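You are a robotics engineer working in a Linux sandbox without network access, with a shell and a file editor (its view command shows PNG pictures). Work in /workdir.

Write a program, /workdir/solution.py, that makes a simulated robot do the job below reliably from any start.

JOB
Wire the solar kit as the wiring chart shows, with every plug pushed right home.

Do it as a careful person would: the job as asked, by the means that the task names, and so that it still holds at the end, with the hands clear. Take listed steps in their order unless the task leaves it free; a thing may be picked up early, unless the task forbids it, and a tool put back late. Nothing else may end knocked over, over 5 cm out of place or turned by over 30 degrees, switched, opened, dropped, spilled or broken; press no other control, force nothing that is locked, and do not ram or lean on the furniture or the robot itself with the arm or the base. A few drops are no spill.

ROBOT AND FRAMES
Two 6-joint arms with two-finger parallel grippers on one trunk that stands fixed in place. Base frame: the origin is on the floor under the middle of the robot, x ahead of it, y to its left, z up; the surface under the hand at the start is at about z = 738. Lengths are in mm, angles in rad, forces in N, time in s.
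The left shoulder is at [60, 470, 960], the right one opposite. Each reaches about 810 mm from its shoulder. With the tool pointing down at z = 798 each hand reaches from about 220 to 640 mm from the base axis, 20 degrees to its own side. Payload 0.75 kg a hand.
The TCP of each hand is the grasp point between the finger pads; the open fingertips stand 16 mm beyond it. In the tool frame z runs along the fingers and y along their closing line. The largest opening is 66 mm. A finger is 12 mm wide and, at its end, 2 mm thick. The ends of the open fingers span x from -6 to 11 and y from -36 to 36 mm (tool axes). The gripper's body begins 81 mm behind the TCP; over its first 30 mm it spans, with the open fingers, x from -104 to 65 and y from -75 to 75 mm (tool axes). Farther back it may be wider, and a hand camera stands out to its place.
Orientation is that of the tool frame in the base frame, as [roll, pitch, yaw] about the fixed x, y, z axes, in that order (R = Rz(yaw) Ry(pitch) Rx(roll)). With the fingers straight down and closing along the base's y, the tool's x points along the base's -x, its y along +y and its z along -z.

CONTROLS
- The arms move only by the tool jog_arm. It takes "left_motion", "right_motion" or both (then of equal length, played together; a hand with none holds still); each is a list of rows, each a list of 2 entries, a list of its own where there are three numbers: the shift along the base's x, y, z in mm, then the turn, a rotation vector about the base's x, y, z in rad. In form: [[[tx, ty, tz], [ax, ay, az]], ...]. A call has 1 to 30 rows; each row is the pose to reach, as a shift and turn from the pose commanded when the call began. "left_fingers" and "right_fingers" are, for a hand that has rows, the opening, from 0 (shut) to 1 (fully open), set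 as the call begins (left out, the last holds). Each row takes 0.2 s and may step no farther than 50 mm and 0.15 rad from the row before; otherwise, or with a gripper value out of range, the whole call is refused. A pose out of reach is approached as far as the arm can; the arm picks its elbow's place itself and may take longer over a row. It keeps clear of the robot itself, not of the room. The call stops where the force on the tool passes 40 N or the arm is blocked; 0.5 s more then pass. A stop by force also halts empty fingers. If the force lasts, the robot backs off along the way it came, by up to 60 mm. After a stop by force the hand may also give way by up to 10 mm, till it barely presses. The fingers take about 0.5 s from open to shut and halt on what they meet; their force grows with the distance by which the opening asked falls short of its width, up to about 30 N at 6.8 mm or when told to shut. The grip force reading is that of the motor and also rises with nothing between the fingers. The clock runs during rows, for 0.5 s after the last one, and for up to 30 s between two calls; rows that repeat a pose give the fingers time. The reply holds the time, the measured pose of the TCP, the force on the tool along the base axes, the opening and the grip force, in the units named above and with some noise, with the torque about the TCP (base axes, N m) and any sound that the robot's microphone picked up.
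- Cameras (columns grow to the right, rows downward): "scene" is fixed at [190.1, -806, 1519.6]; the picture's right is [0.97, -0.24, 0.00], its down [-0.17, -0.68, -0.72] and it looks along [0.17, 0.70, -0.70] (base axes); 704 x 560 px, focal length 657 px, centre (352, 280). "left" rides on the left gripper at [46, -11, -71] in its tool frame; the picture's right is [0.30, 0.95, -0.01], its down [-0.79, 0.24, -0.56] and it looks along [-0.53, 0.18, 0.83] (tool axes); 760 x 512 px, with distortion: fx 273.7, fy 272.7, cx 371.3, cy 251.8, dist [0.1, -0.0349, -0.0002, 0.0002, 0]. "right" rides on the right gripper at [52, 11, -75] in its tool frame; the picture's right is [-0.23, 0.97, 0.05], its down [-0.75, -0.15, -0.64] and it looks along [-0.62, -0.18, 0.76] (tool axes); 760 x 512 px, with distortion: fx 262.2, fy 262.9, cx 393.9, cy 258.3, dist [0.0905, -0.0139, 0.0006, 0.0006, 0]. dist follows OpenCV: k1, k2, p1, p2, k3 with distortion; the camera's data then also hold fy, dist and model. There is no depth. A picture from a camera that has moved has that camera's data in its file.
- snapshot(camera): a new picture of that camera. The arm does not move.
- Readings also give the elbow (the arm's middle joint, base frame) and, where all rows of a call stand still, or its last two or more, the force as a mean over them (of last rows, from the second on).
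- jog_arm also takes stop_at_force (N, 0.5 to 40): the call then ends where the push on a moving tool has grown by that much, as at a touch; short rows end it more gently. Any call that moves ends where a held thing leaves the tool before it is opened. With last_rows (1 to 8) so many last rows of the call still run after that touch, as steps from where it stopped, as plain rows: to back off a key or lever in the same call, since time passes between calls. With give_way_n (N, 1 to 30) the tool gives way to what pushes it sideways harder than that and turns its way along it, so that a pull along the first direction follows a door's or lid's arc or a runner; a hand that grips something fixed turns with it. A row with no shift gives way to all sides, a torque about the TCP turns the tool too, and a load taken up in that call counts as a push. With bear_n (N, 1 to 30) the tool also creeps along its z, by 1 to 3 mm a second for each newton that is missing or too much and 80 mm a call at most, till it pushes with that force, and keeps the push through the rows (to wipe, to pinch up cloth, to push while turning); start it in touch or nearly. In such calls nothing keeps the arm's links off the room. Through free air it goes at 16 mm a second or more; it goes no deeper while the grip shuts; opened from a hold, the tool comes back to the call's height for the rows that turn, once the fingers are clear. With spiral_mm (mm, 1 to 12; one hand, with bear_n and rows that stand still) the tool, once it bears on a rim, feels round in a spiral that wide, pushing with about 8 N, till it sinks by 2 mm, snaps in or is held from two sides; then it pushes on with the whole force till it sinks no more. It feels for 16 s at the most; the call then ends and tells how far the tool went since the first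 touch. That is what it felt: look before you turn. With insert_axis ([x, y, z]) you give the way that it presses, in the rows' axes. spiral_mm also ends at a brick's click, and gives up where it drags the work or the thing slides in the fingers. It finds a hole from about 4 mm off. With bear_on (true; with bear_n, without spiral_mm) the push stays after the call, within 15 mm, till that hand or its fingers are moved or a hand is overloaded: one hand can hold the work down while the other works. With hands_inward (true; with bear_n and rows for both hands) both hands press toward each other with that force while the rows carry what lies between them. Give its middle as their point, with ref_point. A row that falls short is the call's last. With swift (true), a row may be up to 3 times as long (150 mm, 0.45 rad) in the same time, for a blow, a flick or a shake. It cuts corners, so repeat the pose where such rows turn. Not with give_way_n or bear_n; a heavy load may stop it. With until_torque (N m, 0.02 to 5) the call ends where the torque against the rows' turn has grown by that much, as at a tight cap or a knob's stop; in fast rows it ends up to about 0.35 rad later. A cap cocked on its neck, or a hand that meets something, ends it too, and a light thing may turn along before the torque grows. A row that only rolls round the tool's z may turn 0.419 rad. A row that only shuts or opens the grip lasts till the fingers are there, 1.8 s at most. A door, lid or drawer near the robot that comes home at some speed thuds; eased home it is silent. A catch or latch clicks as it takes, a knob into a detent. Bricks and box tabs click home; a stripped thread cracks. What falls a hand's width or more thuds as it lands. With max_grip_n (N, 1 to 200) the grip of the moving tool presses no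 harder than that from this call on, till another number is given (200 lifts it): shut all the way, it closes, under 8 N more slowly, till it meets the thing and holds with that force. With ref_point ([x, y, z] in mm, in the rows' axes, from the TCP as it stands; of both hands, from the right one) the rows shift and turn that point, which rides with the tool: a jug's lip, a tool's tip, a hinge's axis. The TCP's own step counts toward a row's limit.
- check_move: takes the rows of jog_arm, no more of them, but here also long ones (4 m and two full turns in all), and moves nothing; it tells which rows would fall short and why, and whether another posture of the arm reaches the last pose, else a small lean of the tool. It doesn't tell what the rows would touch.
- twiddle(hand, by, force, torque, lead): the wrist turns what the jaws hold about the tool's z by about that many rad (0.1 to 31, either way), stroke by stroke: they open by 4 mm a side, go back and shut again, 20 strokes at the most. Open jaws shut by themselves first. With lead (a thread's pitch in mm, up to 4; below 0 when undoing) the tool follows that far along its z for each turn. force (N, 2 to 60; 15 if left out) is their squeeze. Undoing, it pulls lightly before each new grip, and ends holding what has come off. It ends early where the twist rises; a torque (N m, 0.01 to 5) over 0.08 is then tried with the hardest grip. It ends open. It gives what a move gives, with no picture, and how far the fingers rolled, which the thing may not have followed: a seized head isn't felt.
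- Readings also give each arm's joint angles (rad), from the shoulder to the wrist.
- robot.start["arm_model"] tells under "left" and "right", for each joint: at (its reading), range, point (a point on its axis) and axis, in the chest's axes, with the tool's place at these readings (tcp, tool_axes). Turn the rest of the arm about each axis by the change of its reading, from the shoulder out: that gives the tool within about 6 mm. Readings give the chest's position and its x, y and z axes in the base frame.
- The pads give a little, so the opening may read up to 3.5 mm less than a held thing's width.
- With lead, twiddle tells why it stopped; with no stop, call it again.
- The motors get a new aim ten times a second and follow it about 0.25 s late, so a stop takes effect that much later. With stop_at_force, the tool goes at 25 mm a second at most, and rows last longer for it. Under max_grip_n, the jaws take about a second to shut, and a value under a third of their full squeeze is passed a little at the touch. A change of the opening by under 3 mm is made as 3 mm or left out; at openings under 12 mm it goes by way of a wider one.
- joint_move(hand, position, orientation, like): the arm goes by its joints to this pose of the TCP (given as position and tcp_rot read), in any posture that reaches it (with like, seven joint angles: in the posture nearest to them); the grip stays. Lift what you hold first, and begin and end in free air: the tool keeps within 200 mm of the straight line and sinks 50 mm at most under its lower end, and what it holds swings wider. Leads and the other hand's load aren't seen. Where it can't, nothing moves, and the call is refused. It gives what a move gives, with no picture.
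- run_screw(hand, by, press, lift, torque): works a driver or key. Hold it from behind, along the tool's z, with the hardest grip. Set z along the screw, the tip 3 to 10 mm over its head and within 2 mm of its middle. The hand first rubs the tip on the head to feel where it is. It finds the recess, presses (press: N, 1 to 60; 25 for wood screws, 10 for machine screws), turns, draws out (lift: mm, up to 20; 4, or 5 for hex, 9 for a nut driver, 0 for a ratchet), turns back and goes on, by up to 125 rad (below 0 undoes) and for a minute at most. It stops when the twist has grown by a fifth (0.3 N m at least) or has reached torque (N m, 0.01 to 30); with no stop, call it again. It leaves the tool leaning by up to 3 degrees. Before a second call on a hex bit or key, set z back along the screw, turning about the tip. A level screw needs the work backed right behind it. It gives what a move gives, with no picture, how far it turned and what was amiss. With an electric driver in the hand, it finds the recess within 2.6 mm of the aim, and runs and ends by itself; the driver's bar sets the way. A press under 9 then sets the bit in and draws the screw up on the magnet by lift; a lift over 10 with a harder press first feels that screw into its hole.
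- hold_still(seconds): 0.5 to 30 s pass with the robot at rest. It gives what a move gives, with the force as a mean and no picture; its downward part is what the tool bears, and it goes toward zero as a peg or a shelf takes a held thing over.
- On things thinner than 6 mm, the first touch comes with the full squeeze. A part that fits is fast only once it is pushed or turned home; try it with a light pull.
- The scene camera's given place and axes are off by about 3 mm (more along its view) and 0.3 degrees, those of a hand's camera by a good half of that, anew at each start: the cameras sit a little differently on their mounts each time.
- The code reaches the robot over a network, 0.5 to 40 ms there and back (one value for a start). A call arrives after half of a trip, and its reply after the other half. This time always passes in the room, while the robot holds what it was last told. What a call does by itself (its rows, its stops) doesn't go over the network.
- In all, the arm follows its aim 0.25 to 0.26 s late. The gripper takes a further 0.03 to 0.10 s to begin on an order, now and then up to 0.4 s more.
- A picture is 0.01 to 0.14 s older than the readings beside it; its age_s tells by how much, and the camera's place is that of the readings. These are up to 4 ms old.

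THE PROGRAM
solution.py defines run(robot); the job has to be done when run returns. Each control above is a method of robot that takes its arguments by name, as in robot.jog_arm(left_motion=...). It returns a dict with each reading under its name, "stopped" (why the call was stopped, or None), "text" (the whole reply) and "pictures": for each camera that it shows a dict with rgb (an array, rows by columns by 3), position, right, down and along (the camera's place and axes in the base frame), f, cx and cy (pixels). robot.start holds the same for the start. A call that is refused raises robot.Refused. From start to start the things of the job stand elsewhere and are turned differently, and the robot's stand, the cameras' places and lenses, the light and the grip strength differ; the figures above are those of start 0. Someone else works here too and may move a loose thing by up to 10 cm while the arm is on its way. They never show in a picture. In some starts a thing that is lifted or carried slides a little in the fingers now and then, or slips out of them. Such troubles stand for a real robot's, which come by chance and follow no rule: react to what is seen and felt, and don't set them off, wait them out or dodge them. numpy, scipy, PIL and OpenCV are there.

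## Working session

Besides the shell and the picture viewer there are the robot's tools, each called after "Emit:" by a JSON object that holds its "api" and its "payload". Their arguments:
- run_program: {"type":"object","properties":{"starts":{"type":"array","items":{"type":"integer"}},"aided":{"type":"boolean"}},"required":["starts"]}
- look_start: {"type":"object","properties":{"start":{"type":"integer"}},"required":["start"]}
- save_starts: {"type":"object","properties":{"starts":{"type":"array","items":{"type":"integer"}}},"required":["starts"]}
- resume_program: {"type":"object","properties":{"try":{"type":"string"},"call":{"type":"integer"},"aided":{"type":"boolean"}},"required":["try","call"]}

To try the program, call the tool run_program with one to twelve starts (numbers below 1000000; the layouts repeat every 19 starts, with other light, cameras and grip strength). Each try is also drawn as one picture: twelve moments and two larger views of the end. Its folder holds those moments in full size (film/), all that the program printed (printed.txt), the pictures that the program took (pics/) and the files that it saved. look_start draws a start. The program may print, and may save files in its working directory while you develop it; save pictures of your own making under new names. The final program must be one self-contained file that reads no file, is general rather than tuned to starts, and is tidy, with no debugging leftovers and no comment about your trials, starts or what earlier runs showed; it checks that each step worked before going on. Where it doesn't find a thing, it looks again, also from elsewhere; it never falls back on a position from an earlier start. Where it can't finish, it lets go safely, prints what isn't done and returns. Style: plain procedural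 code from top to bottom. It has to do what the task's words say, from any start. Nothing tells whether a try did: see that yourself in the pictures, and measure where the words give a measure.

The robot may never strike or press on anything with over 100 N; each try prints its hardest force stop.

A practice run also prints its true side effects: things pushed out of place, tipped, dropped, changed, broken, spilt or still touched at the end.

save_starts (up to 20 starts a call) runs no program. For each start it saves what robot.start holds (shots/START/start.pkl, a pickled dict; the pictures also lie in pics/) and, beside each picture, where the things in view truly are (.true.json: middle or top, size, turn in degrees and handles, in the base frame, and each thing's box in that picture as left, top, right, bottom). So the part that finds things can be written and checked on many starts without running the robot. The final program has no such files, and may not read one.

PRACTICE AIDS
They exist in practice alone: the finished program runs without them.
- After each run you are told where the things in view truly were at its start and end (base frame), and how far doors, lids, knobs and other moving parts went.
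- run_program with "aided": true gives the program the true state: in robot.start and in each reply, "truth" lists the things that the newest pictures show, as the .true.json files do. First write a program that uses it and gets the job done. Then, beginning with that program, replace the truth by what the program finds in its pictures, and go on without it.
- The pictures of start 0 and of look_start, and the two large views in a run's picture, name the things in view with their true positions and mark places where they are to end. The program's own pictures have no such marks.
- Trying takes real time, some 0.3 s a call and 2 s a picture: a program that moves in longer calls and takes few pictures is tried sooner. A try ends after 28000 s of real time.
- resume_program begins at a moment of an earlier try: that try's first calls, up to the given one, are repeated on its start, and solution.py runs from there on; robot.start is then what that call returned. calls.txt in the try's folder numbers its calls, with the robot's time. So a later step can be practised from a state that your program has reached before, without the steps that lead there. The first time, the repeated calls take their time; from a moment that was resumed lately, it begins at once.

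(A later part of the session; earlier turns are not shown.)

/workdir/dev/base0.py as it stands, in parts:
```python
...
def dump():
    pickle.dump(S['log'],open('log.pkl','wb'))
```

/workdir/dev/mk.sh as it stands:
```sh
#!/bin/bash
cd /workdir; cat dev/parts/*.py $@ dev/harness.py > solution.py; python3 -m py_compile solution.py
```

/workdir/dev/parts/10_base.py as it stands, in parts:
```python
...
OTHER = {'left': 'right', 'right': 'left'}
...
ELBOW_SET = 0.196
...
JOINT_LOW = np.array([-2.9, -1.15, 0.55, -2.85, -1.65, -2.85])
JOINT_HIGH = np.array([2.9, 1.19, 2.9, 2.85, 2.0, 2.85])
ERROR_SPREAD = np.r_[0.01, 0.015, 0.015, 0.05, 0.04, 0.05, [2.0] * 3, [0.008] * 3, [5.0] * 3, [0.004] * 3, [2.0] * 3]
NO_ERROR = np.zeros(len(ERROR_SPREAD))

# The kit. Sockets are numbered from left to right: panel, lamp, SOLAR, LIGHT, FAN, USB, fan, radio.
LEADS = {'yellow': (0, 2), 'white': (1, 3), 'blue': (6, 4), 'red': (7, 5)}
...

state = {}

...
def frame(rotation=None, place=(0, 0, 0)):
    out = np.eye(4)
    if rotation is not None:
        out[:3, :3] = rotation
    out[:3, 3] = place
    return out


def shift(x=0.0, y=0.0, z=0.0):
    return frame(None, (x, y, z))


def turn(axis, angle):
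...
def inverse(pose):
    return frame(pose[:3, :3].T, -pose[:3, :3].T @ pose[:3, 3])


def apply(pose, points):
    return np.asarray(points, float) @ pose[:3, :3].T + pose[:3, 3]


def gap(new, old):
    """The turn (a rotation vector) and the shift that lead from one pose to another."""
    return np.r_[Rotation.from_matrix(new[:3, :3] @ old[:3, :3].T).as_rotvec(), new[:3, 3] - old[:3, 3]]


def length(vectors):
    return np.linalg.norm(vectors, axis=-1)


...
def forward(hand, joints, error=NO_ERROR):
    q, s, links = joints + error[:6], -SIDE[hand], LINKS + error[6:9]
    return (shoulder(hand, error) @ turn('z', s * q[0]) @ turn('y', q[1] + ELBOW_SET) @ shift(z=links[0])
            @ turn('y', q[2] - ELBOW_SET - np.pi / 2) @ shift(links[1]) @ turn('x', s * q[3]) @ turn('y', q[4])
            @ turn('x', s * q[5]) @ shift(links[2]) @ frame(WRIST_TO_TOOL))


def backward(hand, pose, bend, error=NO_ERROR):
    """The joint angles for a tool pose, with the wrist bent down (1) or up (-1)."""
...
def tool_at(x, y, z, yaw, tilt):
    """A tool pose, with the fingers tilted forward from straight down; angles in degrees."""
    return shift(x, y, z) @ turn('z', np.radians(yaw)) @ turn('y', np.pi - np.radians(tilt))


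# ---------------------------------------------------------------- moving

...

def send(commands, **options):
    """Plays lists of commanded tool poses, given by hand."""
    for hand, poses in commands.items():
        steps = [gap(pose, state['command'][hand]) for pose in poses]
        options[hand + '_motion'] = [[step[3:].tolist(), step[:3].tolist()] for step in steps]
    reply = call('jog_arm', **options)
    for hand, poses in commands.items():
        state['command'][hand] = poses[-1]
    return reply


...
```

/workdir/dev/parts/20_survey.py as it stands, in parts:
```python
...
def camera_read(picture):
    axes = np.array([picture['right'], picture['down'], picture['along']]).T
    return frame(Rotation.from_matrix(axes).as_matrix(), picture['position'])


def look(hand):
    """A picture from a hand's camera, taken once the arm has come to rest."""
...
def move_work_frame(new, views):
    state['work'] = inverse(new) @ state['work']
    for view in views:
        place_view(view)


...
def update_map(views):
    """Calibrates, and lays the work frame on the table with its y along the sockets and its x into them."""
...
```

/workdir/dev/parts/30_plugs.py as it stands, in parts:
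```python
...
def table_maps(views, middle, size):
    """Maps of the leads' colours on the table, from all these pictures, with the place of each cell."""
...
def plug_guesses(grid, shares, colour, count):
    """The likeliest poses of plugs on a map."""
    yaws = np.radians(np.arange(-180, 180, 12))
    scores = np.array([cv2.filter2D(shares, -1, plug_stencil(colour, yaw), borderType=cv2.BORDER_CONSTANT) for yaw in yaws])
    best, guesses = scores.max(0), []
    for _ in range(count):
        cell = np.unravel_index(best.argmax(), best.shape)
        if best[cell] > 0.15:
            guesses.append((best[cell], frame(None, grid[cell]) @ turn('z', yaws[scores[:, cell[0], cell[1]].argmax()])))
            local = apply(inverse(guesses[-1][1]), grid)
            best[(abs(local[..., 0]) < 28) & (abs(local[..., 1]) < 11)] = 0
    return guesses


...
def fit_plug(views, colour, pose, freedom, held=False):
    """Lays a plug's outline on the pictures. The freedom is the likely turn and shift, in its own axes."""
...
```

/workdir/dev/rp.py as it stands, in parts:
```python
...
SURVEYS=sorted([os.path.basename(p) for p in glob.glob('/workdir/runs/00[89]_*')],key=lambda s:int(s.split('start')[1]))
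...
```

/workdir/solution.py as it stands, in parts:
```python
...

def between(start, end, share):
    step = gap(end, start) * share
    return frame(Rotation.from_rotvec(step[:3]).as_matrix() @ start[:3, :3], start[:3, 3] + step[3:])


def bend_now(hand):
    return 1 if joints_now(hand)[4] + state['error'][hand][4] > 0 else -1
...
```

View /workdir/v/a.jpg

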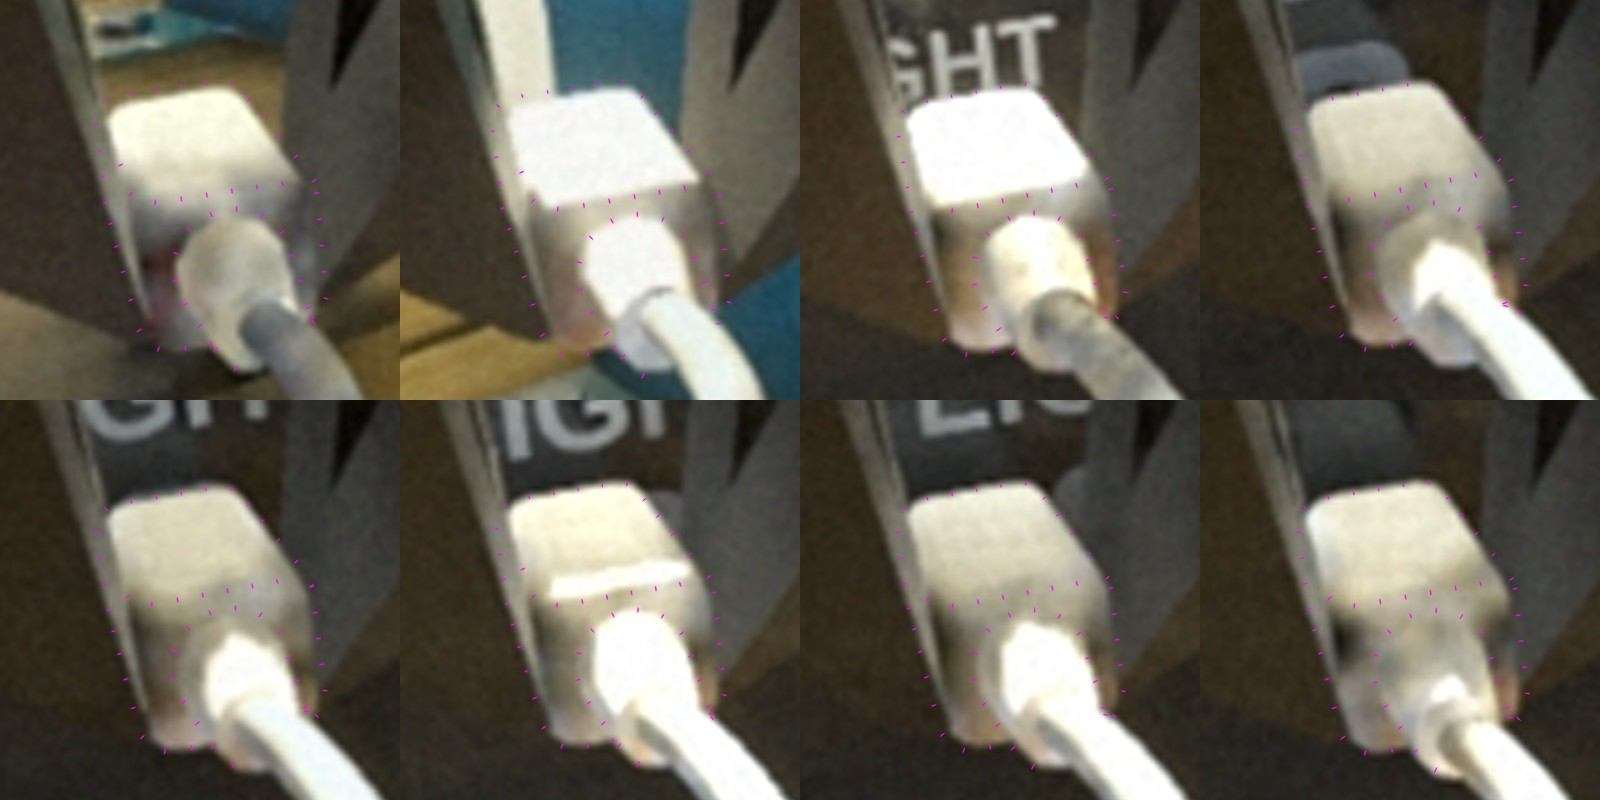

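```bash
cd /workdir && python3 - <<'E'
p='dev/parts/10_base.py'; s=open(p).read()
a=s.index("# The kit."); b=s.index("state = {}")
s=s[:a]+'''STIFFNESS = np.array([90, 265, 210, 75, 180, 15]) * 1000.0
# Slices through the gripper, in tool axes: x from, x to, half of the width, z.
GRIPPER_SLICES = [(-2, 7, 16, 16), (-8, 17, 28, -15), (-14, 26, 42, -45), (-30, 65, 60, -78), (-35, 65, 75, -105),
                  (-104, -35, 25, -81), (-104, -35, 25, -125), (-35, 35, 45, -150), (-35, 35, 45, -200)]
GRIPPER = np.array([(x, y, z) for low, high, half, z in GRIPPER_SLICES
                    for x in np.linspace(low, high, 4) for y in np.linspace(-half, half, 6)])
TILTS = (50, 45, 40, 35, 30, 20, 10, 0, -15)

# The kit. Sockets are numbered from left to right: panel, lamp, SOLAR, LIGHT, FAN, USB, fan, radio.
LEADS = {'blue': (4, 6), 'white': (1, 3), 'red': (5, 7), 'yellow': (0, 2)}
SOCKET_NAMES = ('panel', 'lamp', 'SOLAR', 'LIGHT', 'FAN', 'USB', 'fan', 'radio')
# Boxes round the devices: their socket, then x, y from the socket and z of the low and the high corner.
DEVICES = [(0, (0, -35, -9), (70, 35, 70)), (0, (10, -85, 100), (70, 85, 170)), (0, (60, -85, 105), (130, 85, 230)),
           (1, (0, -38, -9), (72, 38, 170)), (2, (0, -185, -9), (130, 35, 90)), (6, (0, -35, -9), (70, 35, 70)),
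           (6, (18, -62, -9), (55, 62, 215)), (7, (0, -58, -9), (50, 58, 110)), (7, (25, -120, 100), (50, 58, 240)),
           (2, (130, -600, -9), (400, 450, 400))]
SOCKET_HEIGHT = 40.0
SOCKET_DEPTH = 10.0
PLUG_WIDTH = {'yellow': 13.0, 'white': 13.0, 'blue': 13.0, 'red': 18.0}
PLUG_HALF_HEIGHT = 5.7
PIN_TIP = 25.0
LEAD_SPAN = 380.0
CELL = 1.5
# How far a plug is likely to be turned and shifted from a first guess, in its own axes.
ON_TABLE = (0, 0, 0.12, 2.5, 2, 0)
IN_HAND = (0.02, 0.1, 0.02, 3, 1.5, 2.5)
IN_SOCKET = (0, 0, 0.02, 3, 1, 0)

'''+s[b:]
s=s.replace("NO_ERROR = np.zeros(len(ERROR_SPREAD))\n\n","NO_ERROR = np.zeros(len(ERROR_SPREAD))\n")
a=s.index("# ---------------------------------------------------------------- moving")
s=s[:a]
s=s.replace('''def length(vectors):''','''def between(start, end, share):
    step = gap(end, start) * share
    return frame(Rotation.from_rotvec(step[:3]).as_matrix() @ start[:3, :3], start[:3, 3] + step[3:])


def length(vectors):''')
open(p,'w').write(s)
E
cat > dev/parts/15_move.py <<'E'
# ---------------------------------------------------------------- moving

def joints_now(hand):
    return np.delete(state['now'][hand + '_joint angles'], 2)


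def pose_read(hand):
    now = state['now']
    return frame(Rotation.from_euler('xyz', now[hand + '_tcp_rot']).as_matrix(), now[hand + '_position'])


def corrected(hand, joints, read, error):
    return forward(hand, joints, error) @ inverse(forward(hand, joints)) @ read


def pose_now(hand):
    """Where the tool truly is, in the work frame."""
    return state['work'] @ corrected(hand, joints_now(hand), pose_read(hand), state['error'][hand])


def pose_at(hand, joints):
    return state['work'] @ forward(hand, joints, state['error'][hand])


def joints_for(hand, pose, bend=None):
    bend = bend or (1 if joints_now(hand)[4] + state['error'][hand][4] > 0 else -1)
    return backward(hand, inverse(state['work']) @ pose, bend, state['error'][hand])


def lag_band(joints):
    """How far the command has to lead a joint that falls and one that rises, for friction and weight."""
    load = np.sin(joints[1] + ELBOW_SET)
    return (np.array([-4.8, -12.5 - 30 * load, -15, -6, -2, -3]) / 1000,
            np.array([4.8, -2 - 9 * load, -1.5, -1.5, 2, 4]) / 1000)


def lead_for_push(hand, joints, point):
    """How far the command has to lead the joints for each newton that a point of the tool pushes toward the sockets."""
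    depths = [apply(pose_at(hand, joints + tiny), point)[0] for tiny in 1e-5 * np.eye(7, 6, -1)]
    return (np.array(depths[1:]) - depths[0]) * 1e5 / STIFFNESS


def command(name, hand, pose, **arguments):
    """Makes a move that ends at this commanded pose. A move that is stopped ends the step."""
    state['now'] = getattr(state['robot'], name)(**arguments)
    state['command'][hand] = pose_read(hand) if state['now']['stopped'] else pose
    if state['now']['stopped']:
        state['push'] = 0
        raise RuntimeError(state['now']['stopped'])


def send(hand, poses, width=None):
    steps = [gap(pose, state['command'][hand]) for pose in poses]
    arguments = {hand + '_motion': [[step[3:].tolist(), step[:3].tolist()] for step in steps]}
    if width is not None:
        arguments[hand + '_fingers'] = width / 66
    command('jog_arm', hand, poses[-1], **arguments)


def set_fingers(hand, width):
    send(hand, [state['command'][hand]] * 2, width)


def swing(hand, joints):
    """Goes to these joint angles in one move."""
    aim = joints + np.mean(lag_band(joints), 0)
    pose = forward(hand, aim)
    move = {'hand': hand, 'position': pose[:3, 3].tolist(), 'like': np.insert(aim, 2, 0).tolist(),
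            'orientation': Rotation.from_matrix(pose[:3, :3]).as_euler('xyz').tolist()}
    note_move(hand, pose, state['robot'].joint_move(**move))


def glide(hand, target, speed=120.0, width=None, push=0.0, point=(0, 0, 0)):
    """Moves the tool along a straight line, easing in and out, with the command leading each joint by its lag.

    With a push, the given point of the tool comes to bear toward the sockets with that many newtons."""
    start = pose_now(hand)
    step = gap(target, start)
    rows = int(min(30, 1 + np.ceil(max(length(step[3:]) / speed, length(step[:3]) / 0.42, abs(push - state['push']) / 20) / 0.2)))
    joints = joints_for(hand, start)
    per_newton = lead_for_push(hand, joints, point)
    commanded = min((backward(hand, state['command'][hand], bend) for bend in (1, -1)), key=lambda angles: length(angles - joints))
    lead, poses = commanded - joints - state['push'] * per_newton, []
    for share in (1 - np.cos(np.pi * np.arange(1, rows + 1) / rows)) / 2:
        before, joints = joints, joints_for(hand, between(start, target, share))
        lead = np.clip(lead + 30 * (joints - before), *lag_band(joints))
        poses.append(forward(hand, joints + lead + (state['push'] + share * (push - state['push'])) * per_newton))
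    state['push'] = push
    send(hand, poses, width)


def clearance(points):
    """How far these points stay from the devices and from the plugs that are in."""
    if 'sockets' not in state:
        return np.inf
    boxes = DEVICES + [(socket, (-45, -9, 32), (0, 9, 48)) for socket in state['plugged']]
    corners = np.array([np.add((low, high), (0, state['sockets'][socket, 1], 0)) for socket, low, high in boxes])
    return length(np.maximum(np.maximum(corners[:, 0] - points[:, None], points[:, None] - corners[:, 1]), 0)).min()


def posture(hand, start, end):
    """The joint angles at one pose from which the tool can glide to another, or None."""
    poses, ways = (start, between(start, end, 0.5), end), []
    for bend in (1, -1):
        way = np.array([joints_for(hand, pose, bend) for pose in poses])
        wrist = np.minimum(bend * way[:, 4], bend * (way[:, 4] + state['error'][hand][4]))
        if (way > JOINT_LOW).all() and (way < JOINT_HIGH).all() and wrist.min() > 0.17 and abs(np.diff(way, axis=0)).max() < 0.5:
            ways.append(way[0])
    if ways and all(clearance(apply(pose, GRIPPER)) > 5 for pose in poses):
        return min(ways, key=lambda joints: abs(joints[3]))
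    return None


def travel(hand, goal):
    """Swings to these joint angles, by way of others if the direct way leads too low or too near a device."""
    def room(joints):
        points = apply(pose_at(hand, joints), GRIPPER)
        return np.array([clearance(points), points[:, 2].min()])

    start = joints_now(hand)
    if abs(goal - start).max() < 0.03:
        return
    needed = np.minimum(np.minimum(room(start), room(goal)) - (2, 10), (30, 90))
    for spread in np.linspace(0, 0.8, 300):
        via = np.clip((start + goal) / 2 + spread * state['chance'].normal(size=6), JOINT_LOW, JOINT_HIGH)
        if all((room(via + share * (end - via)) >= needed).all() for share in np.arange(0, 1, 0.08) for end in (start, goal)):
            if spread or abs(goal - start).max() > 1.8:
                swing(hand, via)
            swing(hand, goal)
            return
    raise RuntimeError('no free way')


E
python3 - <<'E'
p='/workdir/dev/parts/15_move.py'; s=open(p).read()
a=s.index("def command("); b=s.index("def send(")
s=s[:a]+'''def note_move(hand, pose, reply):
    """Keeps the readings and the commanded pose after a move. A move that was stopped ends the step."""
    state['now'] = reply
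    state['command'][hand] = pose_read(hand) if reply['stopped'] else pose
    if reply['stopped']:
        state['push'] = 0
        raise RuntimeError(reply['stopped'])


'''+s[b:]
s=s.replace("command('jog_arm', hand, poses[-1], **arguments)","note_move(hand, poses[-1], state['robot'].jog_arm(**arguments))")
open(p,'w').write(s)
p='/workdir/dev/parts/30_plugs.py'; s=open(p).read()
s=s.replace("guesses.append((best[cell], frame(None, grid[cell]) @ turn('z', yaws[scores[:, cell[0], cell[1]].argmax()])))","guesses.append(frame(None, grid[cell]) @ turn('z', yaws[scores[:, cell[0], cell[1]].argmax()]))")
s=s.replace("inverse(guesses[-1][1])","inverse(guesses[-1])")
s=s.lstrip('\n').rstrip('\n')+'''


def find_plugs(views, grid, shares, colour):
    """The poses of a lead's loose plugs, the surest first."""
    loose = sum(socket not in state['plugged'] for socket in LEADS[colour])
    fits, plugs = [], []
    for guess in plug_guesses(grid, shares, colour, loose + 2) if loose else []:
        if clearance(apply(guess, [(0, 0, 0), (15, 0, 0)])) > 0:
            ahead, back = (fit_plug(views, colour, guess @ turn('z', flip), ON_TABLE) for flip in (0, np.pi))
            fits.append(back if back[0] > ahead[0] + 0.03 else ahead)
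            dbg('guess', colour, guess, ahead[0], back[0])
    for score, pose in sorted(fits, key=lambda fit: -fit[0]):
        if score > 0.6 and all(length(gap(pose, other)[3:]) > 10 for other in plugs):
            plugs.append(pose)
    return plugs[:loose]


'''
open(p,'w').write(s)
E
cat > dev/parts/40_plan.py <<'E'
# ---------------------------------------------------------------- choosing the next step

def grip(tilt, along=-3.0):
    """The tool's pose in a plug's axes, with the pads that far along it and the fingertips just off the table."""
    sin, cos = np.sin(np.radians(tilt)), np.cos(np.radians(tilt))
    height = 16 * cos + max(7 * sin, -2 * sin) + 0.8 - PLUG_HALF_HEIGHT
    return tool_at(along + (2.5 - height * sin) / cos, 0, height, 0, tilt)


def above(tool):
    return shift(z=25) @ tool @ shift(z=-42)


def way_down(hand, tool):
    return posture(hand, above(tool), tool)


def at_socket(socket, depth, y=0.0, z=0.0):
    """The pose of a plug whose tip is that deep in a socket, and that far beside its middle."""
    return frame(None, state['sockets'][socket] + (depth - PIN_TIP, y, z))


def way_in(hand, socket, tool):
    return posture(hand, at_socket(socket, -30, 0, 25) @ tool, at_socket(socket, SOCKET_DEPTH) @ tool)


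def clutter(table, points):
    """How much of any lead lies at these points."""
    grid, maps = table
    return ndimage.map_coordinates(sum(maps.values()), np.moveaxis(points[..., :2] - grid[0, 0, :2], -1, 0) / CELL, order=1)


def finger_room(table, colour, plug):
    """Where the fingers meet the least beside a plug: how much, how far along it, and the gaps on its two sides."""
    options = []
    for along in (-8, -3, 1):
        x, y = np.meshgrid(along + np.arange(-8, 9, 2), PLUG_WIDTH[colour] / 2 + np.arange(13))
        besides = [clutter(table, apply(plug, np.dstack([x, side * y, 0 * x]))).mean(1) for side in (1, -1)]
        left, right = (min((beside[2:room + 5].sum() / 4 + 0.04 * (7 - room), room) for room in range(2, 8)) for beside in besides)
        options.append((left[0] + right[0] + 0.02 * abs(along + 3), along, left[1], right[1]))
    return min(options)


def entries(colour):
    """The ways to put a plug into one of its lead's free sockets: the socket, the hand and its tilt."""
    return [(socket, hand, tilt) for socket in LEADS[colour] if socket not in state['plugged']
            for hand in SIDE for tilt in TILTS if tilt >= 20 and way_in(hand, socket, grip(tilt)) is not None]


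def drag(colour, others, places):
    """How far a lead is too short between these places and its other end. A plugged end counts tenfold."""
    ends = [(plug[:2, 3], 1) for plug in others] + [(at_socket(socket, 0)[:2, 3], 10) for socket in LEADS[colour] if socket in state['plugged']]
    return sum(weight * np.maximum(length(places[..., :2] - end) - LEAD_SPAN, 0) for end, weight in ends)


def choose_spot(table, colour, others, grips):
    """A bare spot where one of these grips can lay a plug so that it can be plugged from there: hand, tilt and pose."""
    ways = entries(colour)
    spots = np.array([shift(x, y, PLUG_HALF_HEIGHT) @ turn('z', yaw) for x in range(-240, -70, 20)
                      for y in range(-440, 441, 20) for yaw in (0, -0.4, 0.4)])
    patch = np.mgrid[-36:41:4, -28:29:4, 0:1].reshape(3, -1).T
    taken = clutter(table, patch @ spots[:, :3, :3].transpose(0, 2, 1) + spots[:, None, :3, 3]).mean(1)
    far = np.min([abs(spots[:, 1, 3] - 0.5 * state['sockets'][socket, 1] - 100 * SIDE[hand]) for socket, hand, _ in ways], 0, initial=1000)
    costs = (30 * taken + far / 100 + abs(spots[:, 1, 0]) + abs(spots[:, 0, 3] + 140) / 200 + drag(colour, others, spots[:, :3, 3]) / 200
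             + 0.1 * state['chance'].random(len(spots)))
    for spot in spots[np.argsort(costs)[:500]]:
        for hand, tilt in grips:
            if way_down(hand, spot @ grip(tilt)) is not None:
                if any(way_down(taker, spot @ grip(lean)) is not None for _, taker, lean in ways):
                    return hand, tilt, spot
                break
    return None


def choose_step(table, plugs):
    """The best next step: a plug, the hand and tilt to take it with, and its socket or else a spot on the way there."""
    steps = []
    for rank, colour in enumerate(LEADS):
        ways = entries(colour) if plugs[colour] else []
        for plug in plugs[colour]:
            others = [other for other in plugs[colour] if other is not plug]
            grips = [(hand, tilt) for tilt in sorted(TILTS, key=lambda tilt: abs(tilt - 44)) for hand in SIDE
                     if way_down(hand, plug @ grip(tilt)) is not None]
            cost = rank + finger_room(table, colour, plug)[0] + 2 * sum(length(place - plug[:3, 3]) < 15 for place in state['missed'])
            step = {'colour': colour, 'plug': plug, 'others': others}
            for socket, hand, tilt in ways:
                if (hand, tilt) in grips:
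                    mouth = state['sockets'][socket]
                    buried = sum(other is not plug and other[0, 3] > -85 and abs(other[1, 3] - mouth[1]) < 40
                                 for lead in plugs.values() for other in lead)
                    crossed = sum((other[1, 3] > plug[1, 3]) == (socket == LEADS[colour][0]) for other in others)
                    extra = abs(tilt - 44) / 100 - SIDE[hand] * mouth[1] / 5000 + 0.1 * crossed + 5 * buried + drag(colour, others, mouth) / 200
                    steps.append((cost + extra, dict(step, socket=socket, hand=hand, tilt=tilt)))
            if grips:
                direct = any((hand, tilt) in grips for _, hand, tilt in ways)
                steps.append((cost + (12 if direct else 0.8) + abs(plug[1, 3]) / 2000, dict(step, grips=grips)))
    for _, step in sorted(steps, key=lambda item: item[0]):
        if 'socket' in step:
            return step
        choice = choose_spot(table, step['colour'], step['others'], step['grips'])
        if choice:
            return dict(step, hand=choice[0], tilt=choice[1], spot=choice[2])
    return None


E
cat > dev/parts/50_act.py <<'E'
# ---------------------------------------------------------------- handling a plug

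def go_to(hand, joints):
    if joints is None:
        raise RuntimeError('out of reach')
    travel(hand, joints)


def pick_up(hand, colour, plug, tilt):
    """Takes a plug off the table after a close look. Gives the tool's pose in the plug's axes."""
    for _ in range(3):
        go_to(hand, way_down(hand, plug @ grip(tilt)))
        view = look(hand)
        grid, maps = table_maps([view], plug[:2, 3], (130, 130))
        found = find_plugs([view], grid, maps[colour], colour)
        if not found:
            raise RuntimeError('the plug is not there')
        before, plug = plug, min(found, key=lambda pose: length(pose[:3, 3] - plug[:3, 3]))
        if length(gap(plug, before)[3:]) < 20 and abs(gap(plug, before)[2]) < 0.25:
            break
    _, along, left, right = finger_room((grid, maps), colour, plug)
    dbg('pick', plug, along, left, right)
    target = plug @ shift(y=(left - right) / 2) @ grip(tilt, along)
    glide(hand, shift(z=18) @ target, width=PLUG_WIDTH[colour] + left + right)
    glide(hand, target, 50)
    dbg('down', gap(pose_now(hand), target)[3:])
    state['holding'] = True
    set_fingers(hand, 0)
    place = (inverse(plug) @ pose_now(hand))[:3, 3]
    glide(hand, above(target))
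    dbg('lifted', state['now'][hand + '_width'], place - grip(tilt, along)[:3, 3])
    if state['now'][hand + '_width'] < 1.5:
        raise RuntimeError('nothing in the fingers')
    return tool_at(place[0], 0, place[2], 0, tilt)


def let_go(hand):
    """Opens the fingers a little and draws them off the plug."""
    set_fingers(hand, min(66, state['now'][hand + '_width'] + 14))
    state['holding'] = False
    glide(hand, above(pose_now(hand)))
    set_fingers(hand, 66)


def lay_down(hand, tool):
    go_to(hand, way_down(hand, tool))
    glide(hand, shift(z=1) @ tool)
    let_go(hand)


def pin_place(hand, socket, tool):
    """Where the held plug's tip is, from the mouth of the socket."""
    return apply(pose_now(hand) @ inverse(tool), (PIN_TIP, 0, 0)) - state['sockets'][socket]


def move_pin(hand, socket, tool, place, speed=60.0, push=0.0):
    glide(hand, at_socket(socket, *place) @ tool, speed, push=push, point=apply(inverse(tool), (PIN_TIP, 0, 0)))
    return pin_place(hand, socket, tool)


def poke(hand, socket, tool, face, aim):
    """Touches the device with the pin. Gives the place where the pin comes to rest."""
    move_pin(hand, socket, tool, (face - 8, *aim))
    a = move_pin(hand, socket, tool, (face - 2, *aim), 20)
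    b = move_pin(hand, socket, tool, (face + 3, *aim), 15, 4)
    dbg('poke', np.array(aim), a, b)
    return b


def find_hole(hand, socket, tool):
    """Feels for the face, then pokes where the hole is likeliest till the pin goes in. Gives the depth of the face."""
    face = poke(hand, socket, tool, 1, (0, 8))[0]
    places = np.mgrid[-7:7.1:0.5, -7:7.1:0.5].reshape(2, -1).T
    catch = np.exp(-(length(places[:, None] - places) / 1.8) ** 3)
    belief = (1 + length(places / (1.5, 2)) ** 2 / 3) ** -2.5
    for _ in range(16):
        place = poke(hand, socket, tool, face, places[np.argmax(catch @ belief)])
        if place[0] > face + 1.8:
            return face
        belief *= 1 - 0.9 * np.exp(-(length(places - place[1:]) / 1.8) ** 3)
    return None


def push_home(hand, socket, tool, face):
    """Pushes harder and harder along the socket till the plug snaps in."""
    place, snapped = pin_place(hand, socket, tool), 'snap' in state['now']['text']
    line = place[1:]
    for push in (9, 14, 19, 24, 28, 31, 34):
        if snapped or length(state['now'][hand + '_force']) > 36:
            break
        place = move_pin(hand, socket, tool, (place[0] + 1.5, *line), push=push)
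        snapped = 'snap' in state['now']['text']
        dbg('push', push, place - (face, 0, 0), state['work'][:3, :3] @ state['now'][hand + '_force'])
    move_pin(hand, socket, tool, (place[0], *line))
    return snapped


def plug_in(hand, colour, socket, tool):
    """Carries the held plug to its socket and pushes it home. Tells whether it went home."""
    joints = way_in(hand, socket, tool)
    if joints is None or abs(state['now'][hand + '_width'] + 1.5 - PLUG_WIDTH[colour]) > 2:
        return False
    travel(hand, joints)
    for _ in range(2):
        view = look(hand)
        score, plug = fit_plug([view], colour, view['tool'] @ inverse(tool), IN_HAND, held=True)
        dbg('in hand', score, gap(tool @ inverse(view['tool']) @ plug, np.eye(4)) * [57, 57, 57, 1, 1, 1], view['width'])
        tool = inverse(plug) @ view['tool']
        if score < 0.45:
            return False
        face = find_hole(hand, socket, tool)
        if face is not None and push_home(hand, socket, tool, face):
            let_go(hand)
            return True
        place = pin_place(hand, socket, tool)
        move_pin(hand, socket, tool, (-12, *place[1:]), 30)
        move_pin(hand, socket, tool, (-30, 0, 25))
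    return False


def do_step(table, step):
    """Takes a plug to its socket, or lays it where it can be taken better."""
    hand, colour, tilt = step['hand'], step['colour'], step['tilt']
    tool = pick_up(hand, colour, step['plug'], tilt)
    if 'spot' in step:
        lay_down(hand, step['spot'] @ grip(tilt))
    elif plug_in(hand, colour, step['socket'], tool):
        state['plugged'].add(step['socket'])
    else:
        choice = choose_spot(table, colour, step['others'], [(hand, tilt)])
        lay_down(hand, (choice[2] if choice else step['plug']) @ grip(tilt))


def recover(hand):
    """After a step that went wrong: lets go of what the hand holds, low over the table, and lifts the hand."""
    for _ in range(3):
        try:
            swing(hand, joints_now(hand))
            tool = pose_now(hand)
            if state['holding'] and state['now'][hand + '_width'] > 1.5:
                tool = shift(min(0, -70 - tool[0, 3])) @ tool
                glide(hand, tool, 60)
                glide(hand, shift(z=3 - apply(tool, GRIPPER)[:, 2].min()) @ tool)
            if tool[2, 3] < 120:
                let_go(hand)
            set_fingers(hand, 66)
            break
        except (RuntimeError, state['robot'].Refused):
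            state['holding'] = False
    state['holding'] = False


E
cat > dev/parts/60_run.py <<'E'
# ---------------------------------------------------------------- the job

def visit(hand, pose, bend=1):
    """Takes a picture from this pose. Gives a list with that view, or an empty one if the hand can't get there."""
    joints = joints_for(hand, pose, bend)
    if (joints < JOINT_LOW).any() or (joints > JOINT_HIGH).any():
        dbg('skip', hand, pose, joints)
        return []
    try:
        travel(hand, joints)
    except (RuntimeError, state['robot'].Refused):
        return []
    return [look(hand)]


def station(hand, x, y, z, yaw, tilt):
    """A tool pose with y counted from the robot's middle, and y and yaw toward the hand's own side."""
    return tool_at(x, apply(state['work'], (300, 0, 738))[1] + SIDE[hand] * y, z, SIDE[hand] * yaw, tilt)


def survey():
    """Looks round with both hands, calibrates the arms and finds the sockets. Tells whether all were found."""
    views = []
    for hand in SIDE:
        views += visit(hand, station(hand, 310, 480, 270, 0, 5))
    for hand in SIDE:
        for pose in ((320, 330, 260, 0, 10), (320, 180, 250, -25, 5), (330, 40, 250, 0, 10), (350, 30, 160, -30, 35),
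                     (340, 150, 160, 15, 35), (330, 330, 170, -40, 25), (320, 450, 200, 10, 10)):
            views += visit(hand, station(hand, *pose))
    update_map(views)
    for attempt in range(3):
        for hand in SIDE:
            for x, y, z, yaw, tilt, bend in ((-110, 240, 110, -30, 30, 1), (-110, 30, 90, 0, 40, 1), (-110, 130, 90, 10, 45, 1),
                                             (-100, 150, 90, -10, 45, -1), (-100, 280, 90, 0, 50, -1), (-100, 420, 100, 0, 50, -1),
                                             (-195, 380, 270, 0, 12, 1)):
                views += visit(hand, station(hand, x, y + 45 * attempt, z + 10 * attempt, yaw, tilt), bend)
        row = update_map(views)
        dbg('row', row[:, 0], np.diff(row[:, 1]), row[:, 2])
        if len(row) == len(SOCKET_NAMES):
            middle = shift(y=row[:, 1].mean())
            move_work_frame(middle, views)
            state['sockets'] = apply(inverse(middle), row)
            return True
    return False


def scan_table(hand, doubt):
    """Looks the table over, from further places while plugs of the next lead are missing. Gives its maps and the plugs."""
    views = []
    for number, (x, z, tilt) in enumerate(((-195, 270, 12), (-230, 270, -8), (-140, 200, 20), (-190, 200, 5))):
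        for arm, y in ((hand, 60), (hand, 380), (OTHER[hand], 380)):
            views += visit(arm, station(arm, x, y + 15 * doubt * state['chance'].random(), z, 0, tilt))
        grid, maps = table_maps(views, (-165, 0), (370, 1300))
        plugs = {colour: find_plugs(views, grid, maps[colour], colour) for colour in LEADS}
        wanted = [colour for colour in LEADS if not state['plugged'].issuperset(LEADS[colour])]
        if plugs[wanted[0]] and number >= doubt:
            break
    return (grid, maps), plugs


def check_sockets():
    """Looks at the sockets from near by, and keeps as plugged those that show their plug right home."""
    views = []
    for hand, y in (('left', 40), ('left', 330), ('right', -40), ('right', -330)):
        views += visit(hand, tool_at(-100, y, 140, 0, 28))
        if abs(y) > 100:
            visit(hand, station(hand, -195, 380, 270, 0, 12))
    for colour, sockets in LEADS.items():
        for socket in sockets:
            home = at_socket(socket, SOCKET_DEPTH)
            score, plug = fit_plug(views, colour, home, IN_SOCKET)
            dbg('check', socket, score, gap(plug, home)[3:])


def run(robot):
    state.clear()
    state.update(robot=robot, now=robot.start, work=shift(z=-738), error=dict.fromkeys(SIDE, NO_ERROR), push=0,
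                 holding=False, plugged=set(), missed=[], chance=np.random.default_rng(0))
    state['command'] = {hand: pose_read(hand) for hand in SIDE}
    state['camera'] = {hand: inverse(pose_read(hand)) @ camera_read(robot.start['pictures'][hand]) for hand in SIDE}
    if not survey():
        print('Not done: the sockets were not found.')
        return
    wire()


def wire():
    hand, doubt = 'left', 0
    for _ in range(24):
        if len(state['plugged']) == len(SOCKET_NAMES):
            break
        checkpoint()
        table, plugs = scan_table(hand, doubt)
        step = choose_step(table, plugs)
        dbg('STEP', plugs, {k: v for k, v in (step or {}).items() if k not in ('others', 'grips')})
        if step is None:
            doubt += 1
            if doubt > 3:
                break
            continue
        hand = step['hand']
        try:
            do_step(table, step)
            doubt = 0
        except (RuntimeError, state['robot'].Refused) as trouble:
            print(f"Trying again with the {step['colour']} lead: {trouble}")
            state['missed'].append(step['plug'][:3, 3])
            recover(hand)
    visit(hand, station(hand, -195, 380, 270, 0, 12))
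    check_sockets()
    missing = [name for socket, name in enumerate(SOCKET_NAMES) if socket not in state['plugged']]
    print('Not done: no plug is home in ' + ', '.join(missing) if missing else 'All eight plugs are home.')
E
cat > dev/harness.py <<'E'


# ---- development harness
import pickle as _pickle, traceback as _tb, copy as _copy
np.set_printoptions(precision=1, suppress=True, linewidth=200)
_run = run
_lines = []; _points = {}
_KEYS = ('error', 'work', 'camera', 'sockets', 'command', 'plugged', 'missed', 'push', 'holding', 'chance', 'extra')
def _fmt(v):
    if isinstance(v, np.ndarray) and v.shape == (4, 4): return '(%.0f %.0f %.0f°)' % (v[0, 3], v[1, 3], np.degrees(np.arctan2(v[1, 0], v[0, 0])))
    if isinstance(v, dict): return '{' + ' '.join(f'{k}:{_fmt(x)}' for k, x in v.items()) + '}'
    if isinstance(v, (list, tuple)): return '[' + ' '.join(map(_fmt, v)) + ']'
    if isinstance(v, (float, np.floating)): return '%.2f' % v
    if isinstance(v, np.ndarray): return '[' + ' '.join('%.1f' % x for x in v.ravel()) + ']'
    return str(v)
def dbg(*a):
    _lines.append('#%d t%.0f ' % (len(state['robot'].log) - 1, state['now']['time']) + ' '.join(map(_fmt, a)))
def checkpoint():
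    _points[len(state['robot'].log) - 1] = _copy.deepcopy({k: v for k, v in state.items() if k not in ('robot', 'now')}); dbg('checkpoint')
class _Rec:
    def __init__(s, robot):
        s.r = robot; s.start = robot.start; s.Refused = robot.Refused; s.log = []; s.add('start', {}, robot.start)
    def add(s, n, a, r):
        d = dict(r); d['pictures'] = {c: {k: v for k, v in p.items() if k != 'rgb'} for c, p in r.get('pictures', {}).items()}
        s.log.append((n, a, d))
    def __getattr__(s, n):
        def f(**a):
            try: r = getattr(s.r, n)(**a)
            except s.Refused as e:
                s.log.append((n, a, str(e))); dbg('REFUSED', n, e); raise
            s.add(n, a, r)
            extra = [l for l in r['text'].split('\n') if not l.startswith(('left_', 'right_', 'chest', 'time', 'taken')) and 'joints allow' not in l]
            if extra and n != 'check_move': dbg('TEXT', extra)
            return r
        return f
_print = print
def print(*a):
    dbg('PRINT', *a); _print(*a)
def run(robot):
    rec = _Rec(robot)
    try:
        if 'RESUME' in globals():
            state.update(_pickle.load(open(f'/workdir/runs/{RESUME[0]}/points.pkl', 'rb'))[RESUME[1]]); state.update(robot=rec, now=rec.start)
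            globals().get('resumed', wire)()
        else: _run(rec)
    except Exception: print(_tb.format_exc())
    finally:
        _pickle.dump(rec.log, open('log.pkl', 'wb')); _pickle.dump(_points, open('points.pkl', 'wb'))
        _pickle.dump({k: v for k, v in state.items() if k not in ('robot', 'now')}, open('state.pkl', 'wb'))
        open('dbg.txt', 'w').write('\n'.join(_lines) + '\n')
E
cat >> dev/rp.py <<'E'
_h=open('/workdir/dev/harness.py').read(); exec(_h[_h.index('def _fmt'):_h.index('def dbg')])
VERBOSE=False
def dbg(*a):
    if VERBOSE: print(' '.join(map(_fmt,a)))
E
cat > dev/t20.py <<'E'
exec(open('/workdir/dev/rp.py').read())
GT=pickle.load(open('/workdir/dev/gt.pkl','rb'))
for r in SURVEYS:
    state.clear(); state.update(pickle.load(open(f'/workdir/runs/{r}/state.pkl','rb')))
    if len(state['sockets'])!=8: print(r,'sockets',len(state['sockets'])); continue
    m=shift(y=state['sockets'][:,1].mean()); state['work']=inverse(m)@state['work']; state['sockets']=apply(inverse(m),state['sockets'])
    state.update(plugged=set(),missed=[],chance=np.random.default_rng(0))
    line=r[9:]+' '
    for s in range(8):
        line+=f'{s}:'+' '.join(h[0].upper()+''.join('%x'%(t//5) for t in TILTS if t>=20 and way_in(h,s,grip(t)) is not None) for h in SIDE if any(way_in(h,s,grip(t)) is not None for t in TILTS))+' | '
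    print(line)
    line='     '
    for c,P in GT[r]:
        P=inverse(m)@P
        line+=c[0]+_fmt(P)+' '.join(h[0].upper()+''.join('%x'%(t//5) for t in TILTS if way_down(h,P@grip(t)) is not None) for h in SIDE if any(way_down(h,P@grip(t)) is not None for t in TILTS))+' '
    print(line)
    bad=[]
    for h in SIDE:
        for x,z,t in ((-195, 270, 12), (-230, 270, -8), (-140, 200, 20), (-190, 200, 5)):
            for y in (60,380):
                q=joints_for(h,station(h,x,y,z,0,t),1)
                if (q<JOINT_LOW).any() or (q>JOINT_HIGH).any(): bad.append((h,x,y,q.round(1)))
        for y in (40,330):
                q=joints_for(h,tool_at(-100,y*SIDE[h],140,0,28),1)
                if (q<JOINT_LOW).any() or (q>JOINT_HIGH).any(): bad.append((h,'chk',y,q.round(1)))
    if bad: print('     BAD',bad)
E
python3 dev/t20.py
```

```text
0 0:La987 | 1:La98 | 2:La98764 Ra98764 | 3:Ra98764 | 4:Ra98764 | 5:Ra98764 | 6:Ra98 | 7:Ra98 | 
     y(-71 97 46°)L0 Ra76420 w(-28 -172 -20°)Ra9876 w(-61 -266 -20°)Ra98764 b(-74 329 -1°)La98764 b(-62 372 -10°)La9876 r(-84 -104 23°)Ra98420 r(-104 -73 11°)Ra9876420 
1 0:La98 | 1:La98 | 2:La98764 | 3:La98764 | 4:La98 Ra9876 | 5:Ra98764 | 6:Ra98 | 7:Ra9 | 
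     y(-151 113 -24°)La9876420-3 y(-178 3 -5°)La9876420-3 Ra9876420 w(-63 -401 -16°)Ra98764 w(-23 -297 -30°)Ra98 b(-157 401 -42°)La9876420-3 b(-183 321 -32°)L98720-3 r(-150 -170 17°)Ra9876420-3 r(-192 -84 54°)Ra9420-3 
2 0:La987 | 1:La98 | 2:Ra98764 | 3:Ra98764 | 4:Ra98764 | 5:Ra98764 | 6:Ra98 | 7:Ra98 | 
     y(-88 130 67°)Ra7642 y(-97 162 5°)La98764 Ra9876 w(-60 -278 -63°)Ra987642 w(-140 -365 -57°)Ra9876420-3 b(-169 319 -8°)La9876420-3 b(-74 361 -35°)La98764 r(-127 -68 -2°)Ra9876420 r(-121 -143 18°)Ra9876420 
     BAD [('left', 'chk', 40, array([ 1.1,  1.2,  0.2, -0.4,  1.4,  0.9]))]
3 0:La987 | 1:La98 | 2:Ra98764 | 3:Ra98764 | 4:Ra98764 | 5:Ra98764 | 6:Ra98 | 7:Ra98 | 
     y(-125 205 8°)La9876420 Ra98764 y(-100 105 42°)L0-3 Ra6420 w(-75 -223 65°)Ra9876420 w(-218 -203 45°)Ra98720-3 b(-102 237 -80°)La9876420-3 b(-81 334 -101°)L0-3 r(-90 -16 29°)Ra98420 r(-61 -120 -5°)Ra9876420 
     BAD [('left', 'chk', 40, array([ 1.2,  1.2,  0.2, -0.5,  1.5,  1.2]))]
4 0:La987 | 1:La98 | 2:La98764 Ra98 | 3:La98 Ra98764 | 4:Ra98764 | 5:Ra98764 | 6:Ra98 | 7:Ra9 | 
     y(-163 107 -12°)La9876420-3 R98764 y(-81 60 30°)Ra987642 w(-169 -282 -23°)Ra9876420-3 w(-89 -359 -19°)Ra987642 b(-85 310 1°)La98764 b(-116 238 -5°)La9876420 b(-96 309 -168°)L0-3 r(-126 -157 -61°)Ra9876420-3 r(-52 -47 -72°)La987 R0 
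5 0:La9 | 1:La98 | 2:La98764 | 3:La9876 Ra9876 | 4:Ra98764 | 5:Ra98764 | 6:Ra98 | 7:Ra987 | 
     y(-175 4 -7°)La9876420 Ra9876420-3 y(-141 118 -27°)La9876420-3 w(-102 -297 15°)Ra98720 w(-169 -203 31°)Ra98720-3 w(-181 -213 -134°) b(-243 262 -59°)La9876420-3 r(-105 -56 23°)Ra9876420 r(-55 -219 -1°)Ra98764 
6 0:La987 | 1:La98 | 2:La98764 | 3:La9876 Ra987 | 4:Ra98764 | 5:Ra98764 | 6:Ra98 | 7:Ra9 | 
     y(-150 49 6°)La9876420-3 Ra987642 y(-107 92 -64°)La96420 w(-213 -344 -58°)Ra9876420-3 w(-141 -281 -15°)Ra9876420-3 b(-94 282 -23°)La98742 b(-76 222 25°)La98764 r(-24 -128 -15°)Ra987642 r(-63 -249 -30°)Ra98764 
7 0:La987 | 1:La98 | 2:La98764 | 3:La98764 Ra987 | 4:Ra9876 | 5:Ra98764 | 6:Ra98 | 7:Ra | 
     y(-37 187 47°)La987 y(-106 186 -22°)La9876420-3 w(-194 -311 -35°)Ra9876420-3 w(-164 -200 -34°)Ra9876420-3 b(-63 337 -14°)La9876 b(-79 268 -8°)La98764 r(-122 -139 6°)Ra9876420 r(-63 -137 43°)Ra9876420 
8 0:La987 | 1:La98 | 2:Ra98764 | 3:Ra98764 | 4:Ra98764 | 5:Ra98764 | 6:Ra98 | 7:Ra98 | 
     y(-184 73 27°)Ra9876420-3 y(-184 181 33°)La9876420-3 Ra9876420 w(-48 -371 -11°)Ra98 w(-124 -296 -20°)Ra9876420 b(-192 338 -12°)La9876420-3 b(-196 233 -26°)La9876420-3 r(-152 -106 10°)Ra9876420-3 r(-63 -79 -48°)Ra9876420 
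     BAD [('left', 'chk', 40, array([ 1.1,  1.2,  0.2, -0.5,  1.4,  1. ]))]
9 0:La987 | 1:La98 | 2:La98764 | 3:La98764 Ra987 | 4:La9876 Ra98764 | 5:Ra98764 | 6:Ra98 | 7:Ra9 | 
     y(-85 32 8°)La9876420 Ra98764 y(-131 137 45°)La9876420-3 R9876 w(-23 -388 -18°)Ra987 w(-53 -317 -6°)Ra9876 w(-66 -316 175°)R-3 b(-66 382 -23°)La987 b(-58 340 42°)La9876 r(-87 -45 -35°)La98764 Ra9876420 r(-145 -127 -35°)La987 Ra9876420-3 
10 0:La987 | 1:La98 | 2:La98764 | 3:La98764 | 4:La9876 Ra987 | 5:Ra98764 | 6:Ra98 | 7:Ra | 
     y(-98 62 14°)La9876420 Ra9876 y(-145 129 -29°)La9876420-3 y(-107 60 -172°)L20-3 w(-114 -414 -30°)Ra9876420 w(-64 -330 -28°)Ra98764 b(-66 271 24°)La9876 b(-45 437 59°)La9876 r(-51 -160 -28°)Ra98764 r(-103 -239 -19°)Ra9876420 
11 0:La98 | 1:La98 | 2:La98764 | 3:La987 Ra9876 | 4:Ra98764 | 5:Ra98764 | 6:Ra98 | 7:Ra98 | 
     y(-124 97 90°)L20-3 Ra98764 y(-72 158 41°)La98764 w(-71 -357 11°)Ra98 w(-96 -167 -22°)Ra9876420 w(-105 -164 164°)R420-3 b(-55 321 -75°)La98 b(-33 461 -70°)La987 r(-120 -50 44°)Ra96420-3 r(-165 -219 25°)Ra98720-3 
12 0:La987 | 1:La98 | 2:La98764 Ra | 3:La98764 Ra98764 | 4:La9876 Ra98764 | 5:Ra98764 | 6:Ra98 | 7:Ra98 | 
     y(-33 111 -2°)La9876420 y(-107 212 47°)La9876420 w(-69 -408 -19°)Ra98764 w(-47 -259 -7°)Ra9876 b(-13 357 26°)La9 b(-55 380 7°)La9876 r(-6 -176 -21°)Ra98 r(-109 -153 21°)Ra9876420 
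13 0:La987 | 1:La98 | 2:La98 Ra98764 | 3:Ra98764 | 4:Ra98764 | 5:Ra98764 | 6:Ra98 | 7:Ra987 | 
     y(-108 107 64°)L0-3 Ra96420 y(-144 238 76°)L9876420-3 Ra98764 w(-79 -184 21°)Ra9820 w(-96 -310 -16°)Ra98762 b(-101 143 -17°)La9876420 Ra9876420 b(-109 218 16°)La987642 Ra98764 r(-26 -121 2°)Ra9876420 r(-93 -28 20°)Ra9876420 
     BAD [('left', 'chk', 40, array([ 1.2,  1.2,  0.2, -0.5,  1.6,  1.2]))]
14 0:La987 | 1:La98 | 2:La9876 Ra9876 | 3:Ra98764 | 4:Ra98764 | 5:Ra98764 | 6:Ra98 | 7:Ra98 | 
     y(-128 203 -52°)La98420-3 y(-81 69 -42°)La987642 w(-25 -370 -6°)Ra98 w(-35 -409 33°)Ra9876 b(-172 410 70°)La9876420-3 b(-178 311 81°)La9876420-3 r(-189 -90 49°)Ra9820-3 r(-194 21 68°)L-3 Ra9876420-3 
16 0:La | 1:La98 | 2:La9876 | 3:La9 Ra9876 | 4:Ra98764 | 5:Ra98764 | 6:Ra98 | 7:Ra987 | 
     y(-46 274 16°)La987 y(-39 130 41°) y(-55 271 -153°) w(-49 -323 48°)Ra98764 w(-108 -334 59°)Ra9876420-3 b(-90 336 -4°)La9842 b(-45 382 16°)La9876 b(-99 337 171°) b(-52 379 -157°) r(-55 -91 4°)Ra9876420 r(-91 -226 23°)Ra987642 
17 0:La9 | 1:La98 | 2:La9876 | 3:La9 Ra9876 | 4:Ra98764 | 5:Ra98764 | 6:Ra98 | 7:Ra987 | 
     y(-111 57 -7°)La987642 R876 y(-62 147 -41°)La976420 w(-119 -296 65°)Ra9876420-3 w(-124 -246 29°)Ra98720 w(-121 -301 -115°)R6420-3 b(-245 218 -1°)La9876420-3 b(-244 318 -0°)La9876420-3 r(-67 -105 -15°)Ra9876420 r(-70 -198 -20°)Ra98764 
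18 0:La7 | 1:La98 | 2:La Ra9876 | 3:Ra98764 | 4:Ra98764 | 5:Ra98764 | 6:Ra98 | 7:Ra98 | 
     y(-200 124 -35°)La96420 R-3 y(-123 146 -25°)La76420 w(-7 -316 55°) w(-116 -188 58°)Ra98720-3 w(-120 -198 -110°)R0-3 b(-93 286 -34°)La987642 b(-149 295 -41°)La9876420-3 r(-69 -104 -3°)Ra9876420 r(-74 -133 -10°)Ra9876420-3 
     BAD [('left', 'chk', 40, array([ 1.1,  1.2,  0.2, -0.4,  1.4,  0.8]))]
```

```bash
cd /workdir && dev/mk.sh
```

```text
(no output)
```

Emit:
{"api": "run_program", "payload": {"starts": [0]}}

```text
start 0: the program ran to its end; ended at 638 s after 494 calls; force stops 0; side effects: none; picture: runs/017_start0/film.png
truly, at the start (base frame, mm): yellow lead middle [305.0, -41.0, 740.0]; yellow plug middle [366.0, 77.0, 744.0], turned -40.0 degrees; yellow plug middle [409.0, 4.0, 744.0], turned -39.0 degrees; white lead middle [351.0, -279.0, 741.0]; white plug middle [476.0, -261.0, 744.0], turned -105.0 degrees; white plug middle [451.0, -357.0, 744.0], turned -105.0 degrees; blue lead middle [276.0, 271.0, 740.0]; blue plug middle [394.0, 278.0, 744.0], turned -96.0 degrees; blue plug middle [385.0, 234.0, 744.0], turned -87.0 degrees; red lead middle [297.0, -223.0, 742.0]; red plug middle [391.0, -168.0, 744.0], turned -73.0 degrees; red plug middle [414.0, -198.0, 744.0], turned -61.0 degrees
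truly, at the end (base frame, mm): yellow lead middle [296.0, -47.0, 740.0]; yellow plug middle [366.0, 78.0, 744.0], turned -44.0 degrees; yellow plug middle [388.0, -18.0, 744.0], turned -37.0 degrees; white lead middle [362.0, 5.0, 757.0]; white plug middle [470.0, -64.0, 779.0], turned 97.0 degrees; white plug middle [450.0, 161.0, 778.0], turned 96.0 degrees; blue lead middle [190.0, 265.0, 740.0]; blue plug middle [306.0, 281.0, 744.0], turned -104.0 degrees; blue plug middle [300.0, 219.0, 744.0], turned -89.0 degrees; red lead middle [294.0, -163.0, 744.0]; red plug middle [375.0, -100.0, 744.0], turned -58.0 degrees; red plug middle [388.0, -91.0, 756.0], turned -49.0 degrees
Trying again with the white lead: it found no way there; nothing moved
Trying again with the white lead: it found no way there; nothing moved
Trying again with the white lead: it found no way there; nothing moved
Trying again with the white lead: it found no way there; nothing moved
Trying again with the blue lead: it found no way there; nothing moved
Trying again with the blue lead: it found no way there; nothing moved
Trying again with the blue lead: it found no way there; nothing moved
Trying again with the blue lead: it found no way there; nothing moved
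Trying again with the blue lead: it found no way there; nothing moved
Trying again with the blue lead: it found no way there; nothing moved
Trying again with the blue lead: it found no way there; nothing moved
Trying again with the blue lead: it found no way there; nothing moved
Trying again with the red lead: it found no way there; nothing moved
Trying again with the yellow lead: it found no way there; nothing moved
Trying again with the blue lead: it found no way there; nothing moved
Trying again with the blue lead: it found no way there; nothing moved
Trying again with the blue lead: it found no way there; nothing moved
Trying again with the red lead: out of reach
Trying again with the yellow lead: the plug is not there
Trying again with the yellow lead: the plug is not there
Trying again with the yellow lead: the plug is not there
Trying again with the yellow lead: the plug is not there
Not done: no plug is home in panel, SOLAR, FAN, USB, fan, radio
```

```bash
cd /workdir && grep -v guess runs/016_start0/dbg.txt | cut -c1-330 | head -120
```

```text
grep: runs/016_start0/dbg.txt: No such file or directory
```

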